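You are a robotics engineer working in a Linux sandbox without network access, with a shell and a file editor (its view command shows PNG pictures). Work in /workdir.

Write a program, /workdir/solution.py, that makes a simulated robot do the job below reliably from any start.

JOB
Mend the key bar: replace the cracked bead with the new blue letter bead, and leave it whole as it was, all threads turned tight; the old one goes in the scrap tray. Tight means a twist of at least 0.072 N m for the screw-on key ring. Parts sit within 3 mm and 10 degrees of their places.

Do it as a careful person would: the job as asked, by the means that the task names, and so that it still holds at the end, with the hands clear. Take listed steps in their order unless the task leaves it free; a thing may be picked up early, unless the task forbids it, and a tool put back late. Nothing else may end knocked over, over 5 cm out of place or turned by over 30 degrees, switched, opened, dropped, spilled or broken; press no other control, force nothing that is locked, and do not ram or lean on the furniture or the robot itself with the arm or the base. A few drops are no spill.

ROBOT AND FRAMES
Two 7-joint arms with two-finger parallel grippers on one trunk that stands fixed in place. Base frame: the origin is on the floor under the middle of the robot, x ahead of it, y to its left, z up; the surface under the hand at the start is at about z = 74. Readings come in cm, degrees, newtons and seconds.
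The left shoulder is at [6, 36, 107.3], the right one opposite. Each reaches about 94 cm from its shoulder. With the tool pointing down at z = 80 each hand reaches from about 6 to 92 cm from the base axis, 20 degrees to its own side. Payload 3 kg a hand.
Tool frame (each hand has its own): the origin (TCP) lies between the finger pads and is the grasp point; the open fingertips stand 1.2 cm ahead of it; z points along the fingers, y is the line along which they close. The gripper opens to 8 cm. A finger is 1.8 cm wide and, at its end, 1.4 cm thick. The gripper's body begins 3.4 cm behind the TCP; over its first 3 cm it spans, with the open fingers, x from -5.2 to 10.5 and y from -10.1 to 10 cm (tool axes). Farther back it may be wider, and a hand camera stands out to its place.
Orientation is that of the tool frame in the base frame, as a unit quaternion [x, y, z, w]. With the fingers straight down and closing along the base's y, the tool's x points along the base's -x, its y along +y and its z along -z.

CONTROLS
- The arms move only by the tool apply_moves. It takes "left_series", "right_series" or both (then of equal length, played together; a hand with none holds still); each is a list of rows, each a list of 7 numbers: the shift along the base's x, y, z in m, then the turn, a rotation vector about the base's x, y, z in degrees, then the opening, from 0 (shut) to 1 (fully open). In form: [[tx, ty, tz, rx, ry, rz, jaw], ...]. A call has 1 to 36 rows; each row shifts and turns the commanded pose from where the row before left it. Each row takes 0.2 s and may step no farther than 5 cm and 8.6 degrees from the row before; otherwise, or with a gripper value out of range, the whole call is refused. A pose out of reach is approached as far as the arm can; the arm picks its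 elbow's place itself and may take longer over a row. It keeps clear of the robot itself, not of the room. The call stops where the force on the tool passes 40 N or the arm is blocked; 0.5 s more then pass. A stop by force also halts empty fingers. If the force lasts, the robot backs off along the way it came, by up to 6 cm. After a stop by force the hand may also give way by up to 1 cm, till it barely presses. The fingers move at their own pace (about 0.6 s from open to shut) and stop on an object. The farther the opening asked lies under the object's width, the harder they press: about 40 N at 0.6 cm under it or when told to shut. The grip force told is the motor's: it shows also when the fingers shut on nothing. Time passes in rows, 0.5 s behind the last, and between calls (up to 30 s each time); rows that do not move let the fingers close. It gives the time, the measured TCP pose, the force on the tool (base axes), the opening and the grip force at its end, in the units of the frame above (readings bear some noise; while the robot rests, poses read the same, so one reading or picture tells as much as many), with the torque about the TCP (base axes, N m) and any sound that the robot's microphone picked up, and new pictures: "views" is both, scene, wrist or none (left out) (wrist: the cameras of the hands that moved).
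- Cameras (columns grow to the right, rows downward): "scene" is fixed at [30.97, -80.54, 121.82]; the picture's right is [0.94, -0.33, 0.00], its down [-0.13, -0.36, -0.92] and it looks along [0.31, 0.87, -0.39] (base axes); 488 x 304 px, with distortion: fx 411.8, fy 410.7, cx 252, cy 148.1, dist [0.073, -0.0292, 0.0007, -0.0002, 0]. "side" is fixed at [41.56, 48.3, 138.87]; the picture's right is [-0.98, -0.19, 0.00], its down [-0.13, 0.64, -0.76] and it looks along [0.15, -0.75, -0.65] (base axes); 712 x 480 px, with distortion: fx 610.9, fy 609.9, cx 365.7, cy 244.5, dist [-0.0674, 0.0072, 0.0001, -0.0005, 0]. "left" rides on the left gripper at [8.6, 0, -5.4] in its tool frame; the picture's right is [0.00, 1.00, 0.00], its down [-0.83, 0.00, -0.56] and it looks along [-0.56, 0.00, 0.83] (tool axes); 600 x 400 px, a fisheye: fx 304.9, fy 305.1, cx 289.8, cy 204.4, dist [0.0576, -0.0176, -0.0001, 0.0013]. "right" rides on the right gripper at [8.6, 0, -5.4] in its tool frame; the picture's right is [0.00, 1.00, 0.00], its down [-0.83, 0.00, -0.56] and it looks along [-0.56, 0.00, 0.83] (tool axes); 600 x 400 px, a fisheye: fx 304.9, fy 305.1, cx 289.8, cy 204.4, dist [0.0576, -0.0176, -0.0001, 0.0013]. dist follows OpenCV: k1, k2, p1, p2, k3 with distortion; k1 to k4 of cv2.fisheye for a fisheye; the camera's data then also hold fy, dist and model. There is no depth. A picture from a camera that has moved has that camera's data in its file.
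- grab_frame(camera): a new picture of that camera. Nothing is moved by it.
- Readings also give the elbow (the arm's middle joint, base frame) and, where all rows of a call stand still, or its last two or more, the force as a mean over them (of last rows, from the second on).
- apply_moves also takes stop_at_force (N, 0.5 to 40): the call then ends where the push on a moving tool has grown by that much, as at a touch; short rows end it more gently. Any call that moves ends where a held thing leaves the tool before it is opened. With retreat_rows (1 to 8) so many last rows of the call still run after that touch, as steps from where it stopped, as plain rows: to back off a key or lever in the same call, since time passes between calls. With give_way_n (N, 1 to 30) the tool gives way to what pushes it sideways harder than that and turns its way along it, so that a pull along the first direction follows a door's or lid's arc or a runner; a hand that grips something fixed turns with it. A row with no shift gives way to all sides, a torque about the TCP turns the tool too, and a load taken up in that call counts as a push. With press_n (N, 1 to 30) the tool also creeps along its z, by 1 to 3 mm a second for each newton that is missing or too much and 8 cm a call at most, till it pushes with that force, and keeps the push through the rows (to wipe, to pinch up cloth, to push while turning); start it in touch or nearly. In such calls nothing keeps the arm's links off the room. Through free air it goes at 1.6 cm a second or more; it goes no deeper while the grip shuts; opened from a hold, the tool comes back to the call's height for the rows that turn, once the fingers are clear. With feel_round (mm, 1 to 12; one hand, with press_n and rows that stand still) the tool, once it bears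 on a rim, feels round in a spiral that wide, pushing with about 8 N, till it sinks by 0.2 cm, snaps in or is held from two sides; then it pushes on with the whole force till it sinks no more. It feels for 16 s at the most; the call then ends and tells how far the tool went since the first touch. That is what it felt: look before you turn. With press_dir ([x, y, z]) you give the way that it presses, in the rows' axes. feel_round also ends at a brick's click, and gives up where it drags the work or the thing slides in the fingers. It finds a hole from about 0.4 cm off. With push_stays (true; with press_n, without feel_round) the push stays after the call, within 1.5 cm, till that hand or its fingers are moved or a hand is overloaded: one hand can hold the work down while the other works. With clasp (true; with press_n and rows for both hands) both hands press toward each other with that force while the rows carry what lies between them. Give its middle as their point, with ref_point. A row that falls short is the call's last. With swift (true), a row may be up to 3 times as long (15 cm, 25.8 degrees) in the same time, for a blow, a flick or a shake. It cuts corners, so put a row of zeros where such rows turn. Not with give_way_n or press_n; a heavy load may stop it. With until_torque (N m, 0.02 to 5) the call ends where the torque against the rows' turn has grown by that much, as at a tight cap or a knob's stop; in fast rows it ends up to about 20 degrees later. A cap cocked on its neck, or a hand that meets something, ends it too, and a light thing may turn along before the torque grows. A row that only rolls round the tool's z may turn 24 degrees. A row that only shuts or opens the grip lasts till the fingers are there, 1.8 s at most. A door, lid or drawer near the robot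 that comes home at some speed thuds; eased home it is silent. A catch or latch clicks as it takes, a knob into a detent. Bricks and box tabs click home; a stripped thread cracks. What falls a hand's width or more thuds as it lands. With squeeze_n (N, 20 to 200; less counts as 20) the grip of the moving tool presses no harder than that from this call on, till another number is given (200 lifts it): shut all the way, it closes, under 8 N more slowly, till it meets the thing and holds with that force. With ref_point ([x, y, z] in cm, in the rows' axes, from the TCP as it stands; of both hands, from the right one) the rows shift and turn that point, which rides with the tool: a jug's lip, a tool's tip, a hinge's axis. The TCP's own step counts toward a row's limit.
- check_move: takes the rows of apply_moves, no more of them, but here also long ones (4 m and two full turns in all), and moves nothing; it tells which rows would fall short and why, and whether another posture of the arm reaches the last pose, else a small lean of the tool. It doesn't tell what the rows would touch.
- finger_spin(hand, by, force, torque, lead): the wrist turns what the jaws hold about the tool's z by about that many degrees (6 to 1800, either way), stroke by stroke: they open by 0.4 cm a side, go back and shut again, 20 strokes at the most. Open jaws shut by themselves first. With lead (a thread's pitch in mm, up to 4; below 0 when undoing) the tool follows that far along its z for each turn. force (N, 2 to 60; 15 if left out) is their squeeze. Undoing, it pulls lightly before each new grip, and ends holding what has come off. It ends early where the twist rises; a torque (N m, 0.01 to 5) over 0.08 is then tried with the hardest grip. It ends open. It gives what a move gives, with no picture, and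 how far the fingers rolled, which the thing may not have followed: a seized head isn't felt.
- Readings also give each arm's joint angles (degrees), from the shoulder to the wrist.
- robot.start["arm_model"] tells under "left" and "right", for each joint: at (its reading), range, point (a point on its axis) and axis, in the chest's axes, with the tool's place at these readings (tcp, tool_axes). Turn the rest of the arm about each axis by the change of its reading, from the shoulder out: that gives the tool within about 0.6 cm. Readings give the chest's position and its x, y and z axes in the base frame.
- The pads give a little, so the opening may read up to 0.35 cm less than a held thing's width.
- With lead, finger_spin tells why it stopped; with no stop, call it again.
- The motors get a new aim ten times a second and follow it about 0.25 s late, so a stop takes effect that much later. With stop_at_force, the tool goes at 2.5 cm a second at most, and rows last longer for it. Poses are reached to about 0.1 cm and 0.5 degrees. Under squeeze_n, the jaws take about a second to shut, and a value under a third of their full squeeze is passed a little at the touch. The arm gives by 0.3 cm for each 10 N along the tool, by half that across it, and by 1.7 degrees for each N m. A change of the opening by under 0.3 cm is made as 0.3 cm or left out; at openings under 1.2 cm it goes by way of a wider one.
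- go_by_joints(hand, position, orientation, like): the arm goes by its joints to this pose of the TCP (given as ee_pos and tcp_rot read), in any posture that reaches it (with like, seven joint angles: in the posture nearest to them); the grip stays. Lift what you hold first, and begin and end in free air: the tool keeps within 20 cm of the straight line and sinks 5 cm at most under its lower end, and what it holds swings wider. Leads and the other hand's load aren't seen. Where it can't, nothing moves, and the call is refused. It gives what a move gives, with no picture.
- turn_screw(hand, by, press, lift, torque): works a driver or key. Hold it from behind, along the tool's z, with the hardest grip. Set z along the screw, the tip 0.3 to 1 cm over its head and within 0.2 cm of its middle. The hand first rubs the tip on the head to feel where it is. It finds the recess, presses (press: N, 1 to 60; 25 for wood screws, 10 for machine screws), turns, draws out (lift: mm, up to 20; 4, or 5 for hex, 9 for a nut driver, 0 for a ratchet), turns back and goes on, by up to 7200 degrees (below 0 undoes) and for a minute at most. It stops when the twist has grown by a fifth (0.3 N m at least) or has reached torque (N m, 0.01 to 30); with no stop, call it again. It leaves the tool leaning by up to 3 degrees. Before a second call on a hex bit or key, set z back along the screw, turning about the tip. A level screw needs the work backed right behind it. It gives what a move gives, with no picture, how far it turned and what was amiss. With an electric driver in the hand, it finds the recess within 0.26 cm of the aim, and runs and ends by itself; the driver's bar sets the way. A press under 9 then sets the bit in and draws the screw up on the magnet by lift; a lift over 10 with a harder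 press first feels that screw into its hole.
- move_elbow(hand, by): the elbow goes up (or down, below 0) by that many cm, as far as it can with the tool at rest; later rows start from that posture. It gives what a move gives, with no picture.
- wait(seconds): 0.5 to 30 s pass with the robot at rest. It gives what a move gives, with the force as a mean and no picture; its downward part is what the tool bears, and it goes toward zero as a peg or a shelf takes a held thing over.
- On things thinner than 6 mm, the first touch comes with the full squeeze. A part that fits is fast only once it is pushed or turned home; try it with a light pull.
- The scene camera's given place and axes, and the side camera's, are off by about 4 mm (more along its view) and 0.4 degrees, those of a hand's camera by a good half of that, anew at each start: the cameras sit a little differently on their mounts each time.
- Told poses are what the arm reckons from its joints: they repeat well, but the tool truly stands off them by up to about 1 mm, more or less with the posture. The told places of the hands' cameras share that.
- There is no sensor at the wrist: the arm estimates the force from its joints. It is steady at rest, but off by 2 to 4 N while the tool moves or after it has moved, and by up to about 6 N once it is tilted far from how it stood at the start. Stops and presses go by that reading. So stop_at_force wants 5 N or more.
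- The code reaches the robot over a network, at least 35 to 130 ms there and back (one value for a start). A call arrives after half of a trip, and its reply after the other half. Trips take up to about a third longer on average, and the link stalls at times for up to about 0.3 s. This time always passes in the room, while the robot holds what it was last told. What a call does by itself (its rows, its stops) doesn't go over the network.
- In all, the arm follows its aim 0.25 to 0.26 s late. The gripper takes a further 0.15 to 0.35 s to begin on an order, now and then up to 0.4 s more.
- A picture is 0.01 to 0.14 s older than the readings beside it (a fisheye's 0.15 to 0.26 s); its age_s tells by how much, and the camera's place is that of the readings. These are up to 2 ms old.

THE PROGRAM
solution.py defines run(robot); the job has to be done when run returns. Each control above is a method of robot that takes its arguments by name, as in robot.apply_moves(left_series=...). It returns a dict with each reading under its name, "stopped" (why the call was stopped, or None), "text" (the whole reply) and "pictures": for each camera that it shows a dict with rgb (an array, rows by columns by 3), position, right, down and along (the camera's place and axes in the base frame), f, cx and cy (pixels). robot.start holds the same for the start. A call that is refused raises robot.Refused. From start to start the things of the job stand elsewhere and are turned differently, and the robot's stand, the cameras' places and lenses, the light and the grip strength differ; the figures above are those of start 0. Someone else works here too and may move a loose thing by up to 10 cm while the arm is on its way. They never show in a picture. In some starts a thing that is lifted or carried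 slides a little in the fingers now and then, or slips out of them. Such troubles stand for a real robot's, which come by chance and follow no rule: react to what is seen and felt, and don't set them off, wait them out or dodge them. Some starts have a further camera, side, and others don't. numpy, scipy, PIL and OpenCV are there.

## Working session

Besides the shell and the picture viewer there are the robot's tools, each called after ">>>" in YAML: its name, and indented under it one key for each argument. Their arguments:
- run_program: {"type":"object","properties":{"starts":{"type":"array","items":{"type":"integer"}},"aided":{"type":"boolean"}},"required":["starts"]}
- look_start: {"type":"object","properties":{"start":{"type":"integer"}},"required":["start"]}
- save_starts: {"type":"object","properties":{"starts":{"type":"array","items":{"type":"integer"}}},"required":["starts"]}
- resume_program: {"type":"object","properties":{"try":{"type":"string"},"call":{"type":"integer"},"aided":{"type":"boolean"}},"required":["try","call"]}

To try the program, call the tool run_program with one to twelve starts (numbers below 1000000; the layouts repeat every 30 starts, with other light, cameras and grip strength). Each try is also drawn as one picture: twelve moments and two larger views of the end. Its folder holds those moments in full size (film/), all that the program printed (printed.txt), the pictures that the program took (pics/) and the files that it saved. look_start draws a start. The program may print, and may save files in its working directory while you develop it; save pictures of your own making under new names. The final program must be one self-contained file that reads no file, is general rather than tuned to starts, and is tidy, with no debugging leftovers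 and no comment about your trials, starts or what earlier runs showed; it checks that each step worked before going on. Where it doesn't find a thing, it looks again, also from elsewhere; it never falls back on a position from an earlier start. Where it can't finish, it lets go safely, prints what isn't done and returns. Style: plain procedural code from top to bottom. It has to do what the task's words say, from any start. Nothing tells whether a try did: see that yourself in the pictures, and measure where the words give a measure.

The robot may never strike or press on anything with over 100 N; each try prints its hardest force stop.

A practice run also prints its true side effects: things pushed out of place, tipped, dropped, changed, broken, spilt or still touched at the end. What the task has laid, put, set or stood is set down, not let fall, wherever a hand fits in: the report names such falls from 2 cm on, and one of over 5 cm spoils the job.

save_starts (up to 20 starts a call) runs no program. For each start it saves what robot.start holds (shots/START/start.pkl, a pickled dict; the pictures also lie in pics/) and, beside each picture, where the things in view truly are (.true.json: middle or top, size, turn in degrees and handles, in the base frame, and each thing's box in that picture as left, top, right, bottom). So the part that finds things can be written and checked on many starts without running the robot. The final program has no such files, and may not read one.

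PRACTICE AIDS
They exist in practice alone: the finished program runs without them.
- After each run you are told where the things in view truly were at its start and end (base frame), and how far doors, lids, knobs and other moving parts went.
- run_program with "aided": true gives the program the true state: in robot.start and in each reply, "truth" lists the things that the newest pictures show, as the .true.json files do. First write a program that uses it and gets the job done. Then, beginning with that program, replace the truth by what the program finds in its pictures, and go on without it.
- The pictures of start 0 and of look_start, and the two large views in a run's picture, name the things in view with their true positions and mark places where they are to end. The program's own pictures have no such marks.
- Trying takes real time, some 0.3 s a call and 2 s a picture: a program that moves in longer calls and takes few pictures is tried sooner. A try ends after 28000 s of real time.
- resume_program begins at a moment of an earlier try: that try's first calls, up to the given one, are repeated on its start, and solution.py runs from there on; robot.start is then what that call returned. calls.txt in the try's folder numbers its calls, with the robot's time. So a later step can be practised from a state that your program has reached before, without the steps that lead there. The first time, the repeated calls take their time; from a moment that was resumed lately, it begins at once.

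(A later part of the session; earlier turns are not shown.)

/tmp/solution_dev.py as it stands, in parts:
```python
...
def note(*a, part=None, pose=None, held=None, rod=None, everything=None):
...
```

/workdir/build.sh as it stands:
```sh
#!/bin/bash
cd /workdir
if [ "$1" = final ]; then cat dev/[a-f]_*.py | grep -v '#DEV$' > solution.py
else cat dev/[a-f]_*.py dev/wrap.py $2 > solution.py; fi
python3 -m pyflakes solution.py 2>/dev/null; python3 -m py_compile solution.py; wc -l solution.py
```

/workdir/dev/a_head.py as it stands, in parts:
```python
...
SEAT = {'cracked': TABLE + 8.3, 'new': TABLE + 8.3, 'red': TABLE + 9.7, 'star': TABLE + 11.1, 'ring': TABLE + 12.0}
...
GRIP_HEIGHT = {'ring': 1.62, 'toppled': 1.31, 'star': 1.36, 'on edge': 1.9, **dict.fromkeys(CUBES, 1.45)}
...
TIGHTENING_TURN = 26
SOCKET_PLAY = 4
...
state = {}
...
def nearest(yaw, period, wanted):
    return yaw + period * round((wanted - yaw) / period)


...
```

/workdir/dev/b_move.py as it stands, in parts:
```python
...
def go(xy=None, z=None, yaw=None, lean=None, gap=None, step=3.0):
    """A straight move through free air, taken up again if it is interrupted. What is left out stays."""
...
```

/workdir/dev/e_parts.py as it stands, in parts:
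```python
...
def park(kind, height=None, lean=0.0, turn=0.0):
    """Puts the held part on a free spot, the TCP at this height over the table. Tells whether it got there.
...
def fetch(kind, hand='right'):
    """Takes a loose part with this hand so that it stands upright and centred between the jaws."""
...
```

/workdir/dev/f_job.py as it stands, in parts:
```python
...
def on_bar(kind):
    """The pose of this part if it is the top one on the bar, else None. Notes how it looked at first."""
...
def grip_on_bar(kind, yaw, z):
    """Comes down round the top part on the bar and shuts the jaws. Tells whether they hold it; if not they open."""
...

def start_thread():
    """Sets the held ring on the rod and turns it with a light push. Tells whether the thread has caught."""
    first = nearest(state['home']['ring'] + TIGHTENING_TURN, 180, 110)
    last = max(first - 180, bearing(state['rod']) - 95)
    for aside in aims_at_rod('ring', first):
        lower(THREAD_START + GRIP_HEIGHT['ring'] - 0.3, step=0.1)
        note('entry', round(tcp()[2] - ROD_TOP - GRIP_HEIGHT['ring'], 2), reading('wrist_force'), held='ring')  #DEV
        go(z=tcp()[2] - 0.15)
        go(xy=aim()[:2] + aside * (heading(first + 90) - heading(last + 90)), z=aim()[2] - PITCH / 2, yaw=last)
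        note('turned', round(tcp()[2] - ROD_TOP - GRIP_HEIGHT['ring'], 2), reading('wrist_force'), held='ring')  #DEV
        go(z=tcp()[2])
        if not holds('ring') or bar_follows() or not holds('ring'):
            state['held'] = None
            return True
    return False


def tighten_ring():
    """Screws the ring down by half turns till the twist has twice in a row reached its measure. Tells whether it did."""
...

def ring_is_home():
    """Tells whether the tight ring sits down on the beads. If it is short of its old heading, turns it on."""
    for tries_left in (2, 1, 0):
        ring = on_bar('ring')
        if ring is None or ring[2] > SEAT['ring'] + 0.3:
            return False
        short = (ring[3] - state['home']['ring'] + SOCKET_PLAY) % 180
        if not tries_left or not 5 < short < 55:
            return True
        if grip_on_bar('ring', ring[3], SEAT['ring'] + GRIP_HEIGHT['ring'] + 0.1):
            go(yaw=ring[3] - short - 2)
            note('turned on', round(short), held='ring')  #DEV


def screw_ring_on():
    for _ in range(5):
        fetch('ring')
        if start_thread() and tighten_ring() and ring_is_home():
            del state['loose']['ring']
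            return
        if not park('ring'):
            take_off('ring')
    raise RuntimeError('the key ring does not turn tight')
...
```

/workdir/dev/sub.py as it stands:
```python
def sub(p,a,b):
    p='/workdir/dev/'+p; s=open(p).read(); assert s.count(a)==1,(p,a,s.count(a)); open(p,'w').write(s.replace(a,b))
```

```bash
cd /workdir; cat dev/x_torque.py dev/x_tq.py dev/x_replay.py; grep -l "torque" runs/*/log.txt | head -3; for r in runs/0{46,47,49,50,51,52,59,60,61,63,64,65}_*; do echo $r $(wc -l < $r/log.txt) $(tail -3 $r/solution.py | head -1 | cut -c1-80); done; cat NOTES* 2>/dev/null | head -50
```

```text
def DEVRUN(robot):
    restore(robot, (63.5, -6.55), {})
    state['stack top'] = ROD_TOP
    travel(state['rod'], OVER_RING, 90)
    ring = on_bar('ring')
    grip_on_bar('ring', ring[3], SEAT['ring'] + GRIP_HEIGHT['ring'] + 0.1)
    out = []
    y = ring[3]
    for d in [3] * 1 + [-1.5] * 14 + [1.5] * 30:
        y += d
        go(yaw=y)
        r = robot.wait(seconds=1.0)
        t = robot.grab_frame(camera='right')['truth'] if len(out) % 3 == 0 else []
        ry = [x['yaw'] for x in t if x['name'] in ('screw-on key ring', 'bead bar')]
        out.append(f"{y:.1f}:{r['right_wrist_torque'][2]:.2f}" + (str(ry) if ry else ''))
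    print(' '.join(out))
def DEVRUN(robot):
    restore(robot, (63.52,-6.61), {})
    ring = on_bar('ring'); note('ring', ring)
    grip_on_bar('ring', ring[3], SEAT['ring'] + GRIP_HEIGHT['ring'] + .1)
    for d in [0] + [-6] * 16:
        go(yaw=aim()[3] + d)
        r = robot.wait(seconds=0.6); state['readings'].update(r)
        note('tq', round(aim()[3]), reading('wrist_torque'), [l for l in r['text'].split('\n') if 'heard' in l], held='ring')
    go(gap=3.7)

class Wrap2(Wrap):
    def __getattr__(s, name):
        inner = Wrap.__getattr__(s, name)
        def f(**k):
            r = inner(**k)
            if name in ('apply_moves', 'finger_spin', 'go_by_joints'):
                F = r[state['hand'] + '_wrist_force']
                if r['stopped'] or np.linalg.norm(F) > 9:
                    import traceback
                    note('FORCE', name, F, r[state['hand'] + '_ee_pos'], r['stopped'], [x.name for x in traceback.extract_stack()[-6:-1]])
            return r
        return f
def DEVRUN(w):
    w2 = Wrap2(w.r); DEV['aided'] = False
    _run(w2); DEV['aided'] = True
runs/009_start32/log.txt
runs/009_start5/log.txt
runs/011_start0/log.txt
runs/046_start110 for cam in ('right', 'scene'):
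runs/047_start114 11 ry = [x['yaw'] for x in t if x['name'] in ('screw-on key ring', 'bead ba
runs/049_start128 111 pinch('red', SEAT['red'], np.array([90, 90 + a, 90]), [PRESSED, LIFTED])
runs/050_start128 30 for rod in ((58.5, -11.5), (63.5, -21.5), (68.5, -6.5), (73.5, -1.5), (78.5,
runs/051_start128 45 note('===', square_up())
runs/052_start128 97 yaws_now('before')
runs/059_start311 10 rise(); go(xy=drawn_in(aim()) - 4 NOTES.md __pycache__ bak2 build.sh dev dig.py final_candidate_1.py final_candidate_2.py final_candidate_3.py lg.sh mont.py old pics runs shots solution.py start0 summ.py v xd.sh xs.sh heading(bearing(aim())), z=HIGH - 8)
runs/060_start311 9 note('===', travel((55, 16), OVER_RING + 9, -90), tcp(), aim(), reading('joi
runs/061_start311 43 go(xy=drawn_in((x, y)), z=HIGH - 8)
runs/063_start363 38 state['readings'].update(robot.wait(seconds=0.6))
runs/064_start311 38 state['readings'].update(robot.wait(seconds=0.6))
runs/065_start377 38 state['readings'].update(robot.wait(seconds=0.6))
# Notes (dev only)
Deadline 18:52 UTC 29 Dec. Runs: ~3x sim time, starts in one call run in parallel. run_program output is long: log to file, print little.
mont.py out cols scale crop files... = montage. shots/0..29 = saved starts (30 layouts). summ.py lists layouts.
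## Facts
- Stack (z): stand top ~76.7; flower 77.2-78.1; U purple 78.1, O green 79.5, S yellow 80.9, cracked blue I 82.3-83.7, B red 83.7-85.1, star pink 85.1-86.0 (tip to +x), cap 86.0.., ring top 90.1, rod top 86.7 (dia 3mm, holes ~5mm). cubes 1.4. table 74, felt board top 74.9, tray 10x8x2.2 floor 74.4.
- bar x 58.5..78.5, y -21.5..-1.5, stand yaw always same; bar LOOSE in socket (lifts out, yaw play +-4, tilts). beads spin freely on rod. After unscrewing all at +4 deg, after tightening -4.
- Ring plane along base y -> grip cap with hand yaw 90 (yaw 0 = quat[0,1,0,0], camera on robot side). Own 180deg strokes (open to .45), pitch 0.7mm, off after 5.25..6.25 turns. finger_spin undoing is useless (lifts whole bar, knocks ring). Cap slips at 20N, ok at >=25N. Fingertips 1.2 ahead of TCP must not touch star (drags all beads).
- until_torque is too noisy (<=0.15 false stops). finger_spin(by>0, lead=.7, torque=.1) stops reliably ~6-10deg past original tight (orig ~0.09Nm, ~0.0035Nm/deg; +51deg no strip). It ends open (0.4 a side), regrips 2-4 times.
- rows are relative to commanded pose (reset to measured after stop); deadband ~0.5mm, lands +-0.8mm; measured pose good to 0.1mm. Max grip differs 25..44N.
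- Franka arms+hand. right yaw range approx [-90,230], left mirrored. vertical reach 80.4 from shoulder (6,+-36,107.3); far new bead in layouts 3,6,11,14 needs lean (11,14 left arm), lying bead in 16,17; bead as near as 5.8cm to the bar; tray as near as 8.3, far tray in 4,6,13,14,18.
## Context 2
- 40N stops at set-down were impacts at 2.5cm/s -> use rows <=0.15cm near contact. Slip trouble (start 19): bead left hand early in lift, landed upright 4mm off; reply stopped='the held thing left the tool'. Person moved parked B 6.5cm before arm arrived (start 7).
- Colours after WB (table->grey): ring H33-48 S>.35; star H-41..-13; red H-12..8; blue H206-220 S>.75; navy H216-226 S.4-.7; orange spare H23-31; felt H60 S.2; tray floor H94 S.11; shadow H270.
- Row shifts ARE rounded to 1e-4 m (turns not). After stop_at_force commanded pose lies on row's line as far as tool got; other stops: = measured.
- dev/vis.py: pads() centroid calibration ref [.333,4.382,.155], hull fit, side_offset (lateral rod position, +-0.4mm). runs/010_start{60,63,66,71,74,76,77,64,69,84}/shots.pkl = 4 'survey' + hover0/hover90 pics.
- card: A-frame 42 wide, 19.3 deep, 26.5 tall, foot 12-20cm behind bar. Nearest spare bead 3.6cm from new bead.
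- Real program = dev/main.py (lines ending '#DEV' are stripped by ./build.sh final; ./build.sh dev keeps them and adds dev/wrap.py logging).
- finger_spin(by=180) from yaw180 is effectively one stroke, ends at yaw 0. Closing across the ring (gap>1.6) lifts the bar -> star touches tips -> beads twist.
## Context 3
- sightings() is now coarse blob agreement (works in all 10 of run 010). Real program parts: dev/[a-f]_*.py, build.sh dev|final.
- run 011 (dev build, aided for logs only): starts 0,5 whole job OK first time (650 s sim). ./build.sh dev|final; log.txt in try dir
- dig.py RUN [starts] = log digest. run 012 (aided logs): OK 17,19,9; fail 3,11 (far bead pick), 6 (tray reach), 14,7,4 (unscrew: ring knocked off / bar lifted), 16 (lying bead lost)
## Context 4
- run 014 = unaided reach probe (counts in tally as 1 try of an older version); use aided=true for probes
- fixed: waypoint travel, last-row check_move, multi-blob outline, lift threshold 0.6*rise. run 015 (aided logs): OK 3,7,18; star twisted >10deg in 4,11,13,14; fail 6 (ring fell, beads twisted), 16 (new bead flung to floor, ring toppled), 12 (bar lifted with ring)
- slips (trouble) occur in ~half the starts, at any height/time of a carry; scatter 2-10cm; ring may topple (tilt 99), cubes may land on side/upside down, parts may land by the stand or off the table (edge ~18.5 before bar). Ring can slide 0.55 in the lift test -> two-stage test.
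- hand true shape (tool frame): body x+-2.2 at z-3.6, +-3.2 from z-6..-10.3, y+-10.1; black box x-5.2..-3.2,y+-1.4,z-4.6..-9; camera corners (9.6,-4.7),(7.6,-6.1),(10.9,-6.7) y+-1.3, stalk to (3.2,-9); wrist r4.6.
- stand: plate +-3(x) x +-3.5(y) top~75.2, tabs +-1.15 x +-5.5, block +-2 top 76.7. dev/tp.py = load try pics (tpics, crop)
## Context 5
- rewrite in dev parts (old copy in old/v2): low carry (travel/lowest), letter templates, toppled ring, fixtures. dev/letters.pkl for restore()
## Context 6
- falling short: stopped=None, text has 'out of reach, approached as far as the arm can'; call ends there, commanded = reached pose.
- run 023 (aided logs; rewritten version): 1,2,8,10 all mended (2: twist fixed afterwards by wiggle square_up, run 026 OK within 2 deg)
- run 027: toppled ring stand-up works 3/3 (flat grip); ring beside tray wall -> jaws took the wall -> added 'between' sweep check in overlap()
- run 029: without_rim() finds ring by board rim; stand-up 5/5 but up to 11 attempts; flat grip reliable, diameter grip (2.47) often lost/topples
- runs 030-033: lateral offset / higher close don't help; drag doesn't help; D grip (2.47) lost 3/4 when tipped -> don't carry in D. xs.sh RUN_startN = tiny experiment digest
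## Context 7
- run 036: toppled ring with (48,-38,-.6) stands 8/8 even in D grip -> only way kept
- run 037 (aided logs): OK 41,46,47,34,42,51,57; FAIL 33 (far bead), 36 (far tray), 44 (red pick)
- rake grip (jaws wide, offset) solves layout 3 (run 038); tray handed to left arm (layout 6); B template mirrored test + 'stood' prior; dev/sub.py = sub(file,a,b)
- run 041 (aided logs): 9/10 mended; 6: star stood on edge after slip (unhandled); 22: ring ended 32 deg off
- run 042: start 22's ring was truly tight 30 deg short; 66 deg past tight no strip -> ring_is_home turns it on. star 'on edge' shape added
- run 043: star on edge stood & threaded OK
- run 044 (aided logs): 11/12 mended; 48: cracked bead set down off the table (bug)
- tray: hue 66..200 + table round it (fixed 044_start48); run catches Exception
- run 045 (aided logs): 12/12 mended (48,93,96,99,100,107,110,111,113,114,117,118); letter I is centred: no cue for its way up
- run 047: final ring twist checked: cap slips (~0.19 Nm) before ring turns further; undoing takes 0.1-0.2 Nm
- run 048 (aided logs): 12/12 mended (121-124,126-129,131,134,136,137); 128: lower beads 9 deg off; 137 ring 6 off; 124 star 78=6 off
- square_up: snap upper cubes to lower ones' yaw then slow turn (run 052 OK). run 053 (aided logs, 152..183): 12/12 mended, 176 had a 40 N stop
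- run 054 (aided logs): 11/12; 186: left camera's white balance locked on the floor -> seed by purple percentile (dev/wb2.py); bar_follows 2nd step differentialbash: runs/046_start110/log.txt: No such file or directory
```

```bash
cd /workdir; for r in runs/06{3,4,5}_*; do echo $r; grep ' tq ' $r/log.txt | sed 's/  */ /g' | sed 's/HELD \[[^]]*\]//' | cut -c1-130; done; cat runs/047_start114/printed.txt; grep -h "turned on" runs/0[4-6]*/log.txt | sed 's/  */ /g' | cut -c1-140
```

```text
runs/063_start363
runs/064_start311
runs/065_start377
97.4:-0.02[-87.0, -84.0] 95.9:0.03 94.4:-0.01 92.9:0.00[-92.0, -88.0] 91.4:0.05 89.9:0.19 88.4:0.19[-95.0, -93.0] 86.9:0.18 85.4:0.19 83.9:0.12[-95.0, -94.0] 82.4:0.03 80.9:0.04 79.4:0.09[-95.0, -94.0] 77.9:0.01 76.4:0.05 77.9:-0.04[-93.0, -93.0] 79.4:0.11 80.9:0.10 82.4:-0.06[-89.0, -88.0] 83.9:-0.08 85.4:-0.03 86.9:-0.07[-85.0, -84.0] 88.4:-0.14 89.9:-0.12 91.4:-0.06[-85.0, -79.0] 92.9:-0.04 94.4:-0.07 95.9:-0.15[-85.0, -75.0] 97.4:-0.11 98.9:-0.14 100.4:-0.20[-85.0, -70.0] 101.9:-0.21 103.4:-0.15 104.9:-0.13[-86.0, -66.0] 106.4:-0.13 107.9:-0.21 109.4:-0.19[-86.0, -61.0] 110.9:-0.23 112.4:-0.22 113.9:-0.16[-86.0, -57.0] 115.4:-0.09 116.9:0.00 118.4:0.05[-86.0, -52.0] 119.9:-0.03 121.4:-0.05
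656 #484 turned on 6 HELD [ 0.05 -0.06 -1.68] yaw-100.0 tilt0 STAR-107.0 RED-99.0 BAR z75.2 yaw-95.0 tilt0
769 #579 turned on 5 HELD [ 0.04 -0.02 -1.75] yaw-92.0 tilt0 STAR-97.0 RED-96.0 BAR z75.2 yaw-95.0 tilt0
703 #498 turned on 6 HELD [-0.07 0.03 -1.74] yaw-96.0 tilt0 STAR-94.0 RED-96.0 BAR z75.2 yaw-95.0 tilt0
618 #453 turned on 6 HELD [-0.02 -0.02 -1.68] yaw-98.0 tilt0 STAR-94.0 RED-94.0 BAR z75.2 yaw-95.0 tilt0
672 #494 turned on 6 HELD [ 0.06 -0.03 -1.75] yaw-95.0 tilt0 STAR-100.0 RED-80.0 BAR z75.2 yaw-95.0 tilt0
670 #482 turned on 5 HELD [-0.08 -0.15 -1.75] yaw-95.0 tilt0 STAR-98.0 RED-95.0 BAR z75.2 yaw-95.0 tilt0
745 #515 turned on 6 HELD [ 0. -0.17 -1.68] yaw-92.0 tilt1 STAR-96.0 RED-95.0 BAR z75.2 yaw-95.0 tilt1
676 #488 turned on 7 HELD [-0.02 0.02 -1.71] yaw-88.0 tilt0 STAR-104.0 RED-104.0 BAR z75.2 yaw-94.0 tilt0
690 #501 turned on 6 HELD [ 0.02 -0.03 -1.75] yaw-88.0 tilt0 STAR-104.0 RED-104.0 BAR z75.2 yaw-94.0 tilt0
866 #650 turned on 8 HELD [-0.07 0.05 -1.73] yaw-96.0 tilt1 STAR-86.0 RED-177.0 BAR z75.2 yaw-95.0 tilt1
606 #434 turned on 5 HELD [-0.02 0.04 -1.74] yaw-96.0 tilt0 STAR-98.0 RED-97.0 BAR z75.2 yaw-95.0 tilt0
642 #466 turned on 5 HELD [-0.01 -0.02 -1.7 ] yaw-96.0 tilt1 STAR-88.0 RED-90.0 BAR z75.2 yaw-95.0 tilt1
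728 #535 turned on 6 HELD [-0.02 0. -1.7 ] yaw-98.0 tilt1 STAR-93.0 RED-92.0 BAR z75.2 yaw-95.0 tilt1
660 #484 turned on 6 HELD [ 0.04 0.01 -1.73] yaw-91.0 tilt0 STAR-100.0 RED-89.0 BAR z75.2 yaw-95.0 tilt0
633 #456 turned on 5 HELD [ 0.02 0.12 -1.75] yaw-92.0 tilt0 STAR-100.0 RED-95.0 BAR z75.2 yaw-95.0 tilt0
622 #453 turned on 7 HELD [-0.02 -0.07 -1.75] yaw-94.0 tilt0 STAR-95.0 RED-96.0 BAR z75.2 yaw-95.0 tilt0
```

```bash
cd /workdir; python3 dev/ringstat.py 41 | grep -E " on[0-9]" | cut -c1-170; python3 dev/ringstat.py 41 | awk '{print $(NF-2)}' | tr -d 'END' | sort -n | uniq -c | tr '\n' ';'
```

```text
044_start39   home  91 ent  27 n11 before  17 | h109 r102.0 y5 b-4; h99 r2.0 y-2 b-2;  on6 END  -5  end-ent -32
044_start45   home  91 ent  26 n11 before   8 | h124 r95.0 y6 b0; h107 r9.0 y1 b-2;  on5 END   3  end-ent -23
044_start58   home  91 ent  27 n11 before   2 | h126 r101.0 y11 b-1; h111 r9.0 y2 b-2;  on6 END  -1  end-ent -28
044_start59   home  89 ent  26 n11 before  15 | h113 r101.0 y7 b-4; h104 r2.0 y0 b-3;  on6 END  -2  end-ent -28
045_start111  home  91 ent  28 n11 before   8 | h118 r105.0 y9 b-4; h108 r3.0 y2 b-1;  on6 END  -1  end-ent -29
048_start121  home  90 ent  27 n11 before  13 | h115 r101.0 y8 b-4; h106 r2.0 y2 b-1;  on5 END   1  end-ent -26
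048_start131  home  91 ent  27 n11 before  15 | h122 r101.0 y7 b-1; h105 r9.0 y1 b-2;  on6 END   3  end-ent -24
048_start137  home  91 ent  26 n11 before   5 | h125 r94.0 y8 b-1; h109 r9.0 y4 b-2;  on7 on6 END   6  end-ent -20
053_start155  home  90 ent  26 n11 before   1 | h132 r101.0 y13 b3; h113 r9.0 y4 b-2;  on8 END  -2  end-ent -28
053_start173  home  92 ent  28 n11 before   7 | h123 r94.0 y6 b-2; h105 r2.0 y1 b-2;  on5 END   1  end-ent -27
054_start195  home  89 ent  27 n11 before  13 | h116 r106.0 y8 b-4; h108 r2.0 y0 b-2;  on5 END  -2  end-ent -29
054_start202  home  89 ent  27 n11 before  15 | h125 r94.0 y5 b1; h106 r9.0 y0 b-3;  on6 END  -3  end-ent -30
058_start327  home  90 ent  24 n11 before  15 | h124 r95.0 y4 b-1; h104 r12.0 y1 b-2;  on6 END   3  end-ent -21
058_start345  home  90 ent  27 n11 before  14 | h124 r94.0 y8 b0; h105 r12.0 y1 b-2;  on5 END   3  end-ent -24
069_start413  home  90 ent  28 n11 before  16 | h125 r95.0 y4 b-3; h115 r2.0 y2 b1;  on7 END   0  end-ent -28
      2 -27;      1 -13;      1 -8;      2 -7;      1 -6;      2 -5;      2 -4;     12 -3;     17 -2;     10 -1;     21 0;     10 1;      8 2;      9 3;      1 5;      1 6;      1 32;
```

```bash
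cd /workdir; for r in runs/06{3,4,5}_*; do echo $r; cat $r/log.txt | sed 's/  */ /g' | sed 's/HELD \[[^]]*\]//' | cut -c1-130 | tail -26; done
```

```text
runs/063_start363
789 #42 T 2 ring 2.0 bar nan tz 0.09
791 #45 T -2 ring -1.0 bar nan tz 0.04
793 #48 T -6 ring -6.0 bar -5.0 tz 0.0
795 #51 T -10 ring -9.0 bar -5.0 tz 0.07
797 #54 T -14 ring -13.0 bar -5.0 tz 0.07
799 #57 T -18 ring -17.0 bar -5.0 tz 0.06
801 #60 T -22 ring -19.0 bar -5.0 tz 0.06
803 #63 T -26 ring -19.0 bar -5.0 tz 0.04
805 #66 T -30 ring -19.0 bar -5.0 tz 0.13
807 #69 T -34 ring -19.0 bar -5.0 tz 0.16
809 #72 T -38 ring -21.0 bar -5.0 tz 0.22
811 #75 B -34 ring -17.0 bar -2.0 tz 0.0
813 #78 B -30 ring -13.0 bar 2.0 tz 0.01
815 #81 B -26 ring -9.0 bar 5.0 tz -0.06
817 #84 B -22 ring -5.0 bar 5.0 tz -0.16
819 #87 B -18 ring -1.0 bar 5.0 tz -0.13
821 #90 B -14 ring 3.0 bar 5.0 tz -0.14
823 #93 B -10 ring 7.0 bar 4.0 tz -0.11
825 #96 B -6 ring 11.0 bar 4.0 tz -0.1
827 #99 B -2 ring 15.0 bar 4.0 tz -0.13
829 #102 B 2 ring 19.0 bar nan tz -0.1
831 #105 B 6 ring 23.0 bar 4.0 tz 0.03
833 #108 B 10 ring 27.0 bar nan tz -0.02
833 #108 right []
833 #108 scene []
833 #108 END
runs/064_start311
710 #42 T 2 ring 3.0 bar -5.0 tz 0.18
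713 #45 T -2 ring 3.0 bar -4.0 tz 0.16
715 #48 T -6 ring 3.0 bar -4.0 tz 0.11
717 #51 T -10 ring 3.0 bar -4.0 tz 0.11
719 #54 T -14 ring 2.0 bar -5.0 tz 0.18
721 #57 T -18 ring 1.0 bar -5.0 tz 0.23
723 #60 T -22 ring -2.0 bar -5.0 tz 0.25
725 #63 T -26 ring -6.0 bar -5.0 tz 0.25
727 #66 T -30 ring -7.0 bar -5.0 tz 0.24
729 #69 T -34 ring -10.0 bar -5.0 tz 0.15
731 #72 T -38 ring -10.0 bar -5.0 tz 0.23
733 #75 B -34 ring -7.0 bar -2.0 tz 0.11
736 #78 B -30 ring -3.0 bar 2.0 tz 0.05
738 #81 B -26 ring 0.0 bar 4.0 tz 0.01
740 #84 B -22 ring 0.0 bar 4.0 tz 0.03
742 #87 B -18 ring 0.0 bar 5.0 tz -0.12
744 #90 B -14 ring 1.0 bar 5.0 tz -0.11
746 #93 B -10 ring 4.0 bar 5.0 tz -0.05
748 #96 B -6 ring 8.0 bar 5.0 tz 0.03
750 #99 B -2 ring 12.0 bar 5.0 tz 0.03
752 #102 B 2 ring 16.0 bar 5.0 tz -0.06
754 #105 B 6 ring 20.0 bar 4.0 tz -0.05
756 #108 B 10 ring 24.0 bar 4.0 tz 0.05
756 #108 right []
756 #108 scene []
756 #108 END
runs/065_start377
641 #42 T 2 ring 2.0 bar -5.0 tz 0.01
643 #45 T -2 ring -2.0 bar -5.0 tz 0.0
646 #48 T -6 ring -6.0 bar -5.0 tz 0.28
648 #51 T -10 ring -9.0 bar -6.0 tz 0.1
650 #54 T -14 ring -13.0 bar -6.0 tz 0.18
652 #57 T -18 ring -14.0 bar -6.0 tz 0.14
654 #60 T -22 ring -14.0 bar -5.0 tz 0.04
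656 #63 T -26 ring -14.0 bar -5.0 tz 0.16
658 #66 T -30 ring -14.0 bar -6.0 tz 0.18
660 #69 T -34 ring -16.0 bar -6.0 tz 0.2
662 #72 T -38 ring -19.0 bar -6.0 tz 0.23
664 #75 B -34 ring -15.0 bar -3.0 tz 0.05
666 #78 B -30 ring -11.0 bar 1.0 tz -0.1
668 #81 B -26 ring -8.0 bar 5.0 tz 0.05
670 #84 B -22 ring -4.0 bar 6.0 tz -0.14
672 #87 B -18 ring 0.0 bar 6.0 tz -0.12
674 #90 B -14 ring 4.0 bar 6.0 tz -0.11
676 #93 B -10 ring 8.0 bar 5.0 tz -0.06
678 #96 B -6 ring 12.0 bar 5.0 tz -0.13
679 #99 B -2 ring 16.0 bar 5.0 tz -0.25
681 #102 B 2 ring 20.0 bar 5.0 tz 0.06
684 #105 B 6 ring 24.0 bar 4.0 tz -0.05
686 #108 B 10 ring 28.0 bar 4.0 tz -0.04
686 #108 right []
686 #108 scene []
686 #108 END
```

```bash
cd /workdir; mkdir -p bak3; cp dev/[a-f]_*.py bak3/; python3 - <<'EOF'
exec(open('/workdir/dev/sub.py').read())
sub('f_job.py', '''def start_thread():
    """Sets the held ring on the rod and turns it with a light push. Tells whether the thread has caught."""
    first = nearest(state['home']['ring'] + TIGHTENING_TURN, 180, 110)
''', '''def start_thread(yaw):
    """Sets the held ring on the rod at this yaw and turns it with a light push. Tells whether the thread has caught."""
    first = nearest(yaw, 180, 110)
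''')
sub('f_job.py', '''def ring_is_home():
    """Tells whether the tight ring sits down on the beads. If it is short of its old heading, turns it on."""
    for tries_left in (2, 1, 0):
        ring = on_bar('ring')
        if ring is None or ring[2] > SEAT['ring'] + 0.3:
            return False
        short = (ring[3] - state['home']['ring'] + SOCKET_PLAY) % 180
        if not tries_left or not 5 < short < 55:
            return True
        if grip_on_bar('ring', ring[3], SEAT['ring'] + GRIP_HEIGHT['ring'] + 0.1):
            go(yaw=ring[3] - short - 2)
            note('turned on', round(short), held='ring')  #DEV


def screw_ring_on():
    for _ in range(5):
        fetch('ring')
        if start_thread() and tighten_ring() and ring_is_home():
            del state['loose']['ring']
            return
        if not park('ring'):
''', '''def turn_home():
    """Turns the tight ring on if it is short of its old heading, and gives how far short it then is.

    Gives None if it does not sit down on the beads. Tightening leaves the bar turned within its play."""
    for tries_left in (2, 1, 0):
        ring = on_bar('ring')
        if ring is None or ring[2] > SEAT['ring'] + 0.3:
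            return None
        short, state['undone'] = nearest(ring[3] - state['home']['ring'] + 0.6 * SOCKET_PLAY, 180, 0), 0.0
        note('short', round(short, 1), held='ring')  #DEV
        if not tries_left or not 3.5 < short < 55:
            return short
        if grip_on_bar('ring', ring[3], SEAT['ring'] + GRIP_HEIGHT['ring'] + 0.1):
            go(yaw=ring[3] - short - SOCKET_PLAY)
            note('turned on', round(short), held='ring')  #DEV


def screw_ring_on():
    """Screws the ring on tight. If it ends turned from its old heading, starts the thread anew to make up for that."""
    yaw = state['home']['ring'] + TIGHTENING_TURN
    for allowed in (8.5, 10, 90, 90, 90):
        fetch('ring')
        short = turn_home() if start_thread(yaw) and tighten_ring() else None
        if short is not None:
            if abs(short) <= allowed:
                del state['loose']['ring']
                return
            yaw -= 0.7 * short
            note('=== ANEW', round(short, 1))  #DEV
        if not park('ring'):
''')
EOF
grep -n "def park" -A42 dev/e_parts.py; grep -n "def fetch" -A45 dev/e_parts.py
```

```text
107:def park(kind, height=None, lean=0.0, turn=0.0):
108-    """Puts the held part on a free spot, the TCP at this height over the table. Tells whether it got there.
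109-
110-    Failing that, the part is left on whatever lies under the hand."""
111-    z = TABLE + (height or GRIP_HEIGHT[kind])
112-    for attempt in range(4):
113-        if not carries(kind):
114-            return False
115-        spots, wanted = free_spots()[15 * attempt::30][:10], aim()[3] + turn
116-        options = [(rank / 2 + abs(yaw - nearest(wanted, 360, yaw)) / 60, np.array([*spot, z, yaw, lean]),
117-                    reading('finger_gap') + 1.5)
118-                   for rank, spot in enumerate(spots) for yaw in yaws_like(wanted, 30)]
119-        choice = choose(ground_plan(state['views'], state['rod'], kind), options, 40) if options else None
120-        if choice and set_down(kind, *choice):
121-            return True
122-    if carries(kind):
123-        lower(z, step=0.3)
124-        go(gap=reading('finger_gap') + 1.5)
125-        let_lie(kind)
126-    return False
127-
128-
129-def stand_up(kind, shape, top, ground, tried):
130-    """Tips a part that lies the wrong way up over onto a free spot. Tells whether there was room to try."""
131-    options = [(*option, last) for first, last, shift in TIPPING[shape]
132-               for option in grips(shape, state['loose'][kind], (first,), shifts=(shift,))
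133-               for way in ([top] if kind in ('ring', 'red') else [top, -top])
134-               if np.sign(first - last) * heading(option[1][3]) @ way[:2] - way[2] > 0.9]
135-    choice = choose(ground, options, 7, tried)
136-    if choice is None:
137-        return False
138-    pose, gap, hold, last = choice
139-    tried.append(pose)
140-    if take(kind, pose, gap):
141-        height = pose_for(UP * (HOOP_MIDDLE + 0.1 if kind == 'ring' else 0.9), 0, last, hold)[2]
142-        park(kind, height, last)
143-    return True
144-
145-
146-def bring_out(kind, shape, top, ground, tried):
147-    """Moves a part from an awkward place to a free spot, its top toward the robot if it lies on its side.
148-
149-    Tells whether it did; a hand that finds no way to it makes room for the other."""
166:def fetch(kind, hand='right'):
167-    """Takes a loose part with this hand so that it stands upright and centred between the jaws."""
168-    tried = []
169-    use(hand)
170-    for _ in range(20):
171-        pics, shape, top = locate(kind)
172-        part, plain = state['loose'][kind], None
173-        ground = ground_plan(pics, part, kind)
174-        if state['hand'] == hand and apart(over(part), part) < 0.5:
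175-            if shape == kind and apart(part, state['rod']) > 7.5:
176-                plain = choose(ground, grips(kind, part), 2.5)
177-            found = look_closely(kind, shape, plain[0][3] if plain else viewing_yaw(part))
178-            if found is None:
179-                continue
180-            shape, top = found
181-            if top[2] < 1 and stand_up(kind, shape, top, ground, tried):
182-                continue
183-        if plain is None or top[2] < 1:
184-            if bring_out(kind, shape, top, ground, tried):
185-                use(hand)
186-            continue
187-        pose = min((option[1] for option in grips(kind, state['loose'][kind])), key=lambda pose: abs(pose[3] - aim()[3]))
188-        if take(kind, pose, plain[1]) and holds(kind):
189-            return
190-        state['held'] = None
191-        go(gap=plain[1])
192-    raise RuntimeError(f'the {NAME[kind]} could not be picked up')
193-
194-
195-def glimpse_tray():
196-    travel(over(state['tray']), max(aim()[2], LOW + 4), 0)
197-    return find_tray([look()], state['tray'], 14)
198-
199-
200-def look_for_tray():
201-    """Makes sure where the tray is: looks where it was last, then all over."""
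202-    tray = glimpse_tray()
203-    if tray is not None and apart(tray, state['tray']) < 2 and abs(heading(tray[3]) @ heading(state['tray'][3])) > 0.95:
204-        return
205-    for shift in (0, 14, -14):
206-        state['views'] = overview(0, shift)
207-        tray = find_tray(state['views'], state['rod'] + (0, 3), 32)
208-        if tray is not None:
209-            state['tray'] = tray
210-            return
211-    raise RuntimeError('the scrap tray is not to be found')
```

```bash
cd /workdir; echo "TIGHTENING_TURN = 9" > dev/x_over.py; ./build.sh dev dev/x_over.py; awk 'length>122' dev/[a-f]_*.py | grep -v '#DEV'
```

```text
1534 solution.py
```

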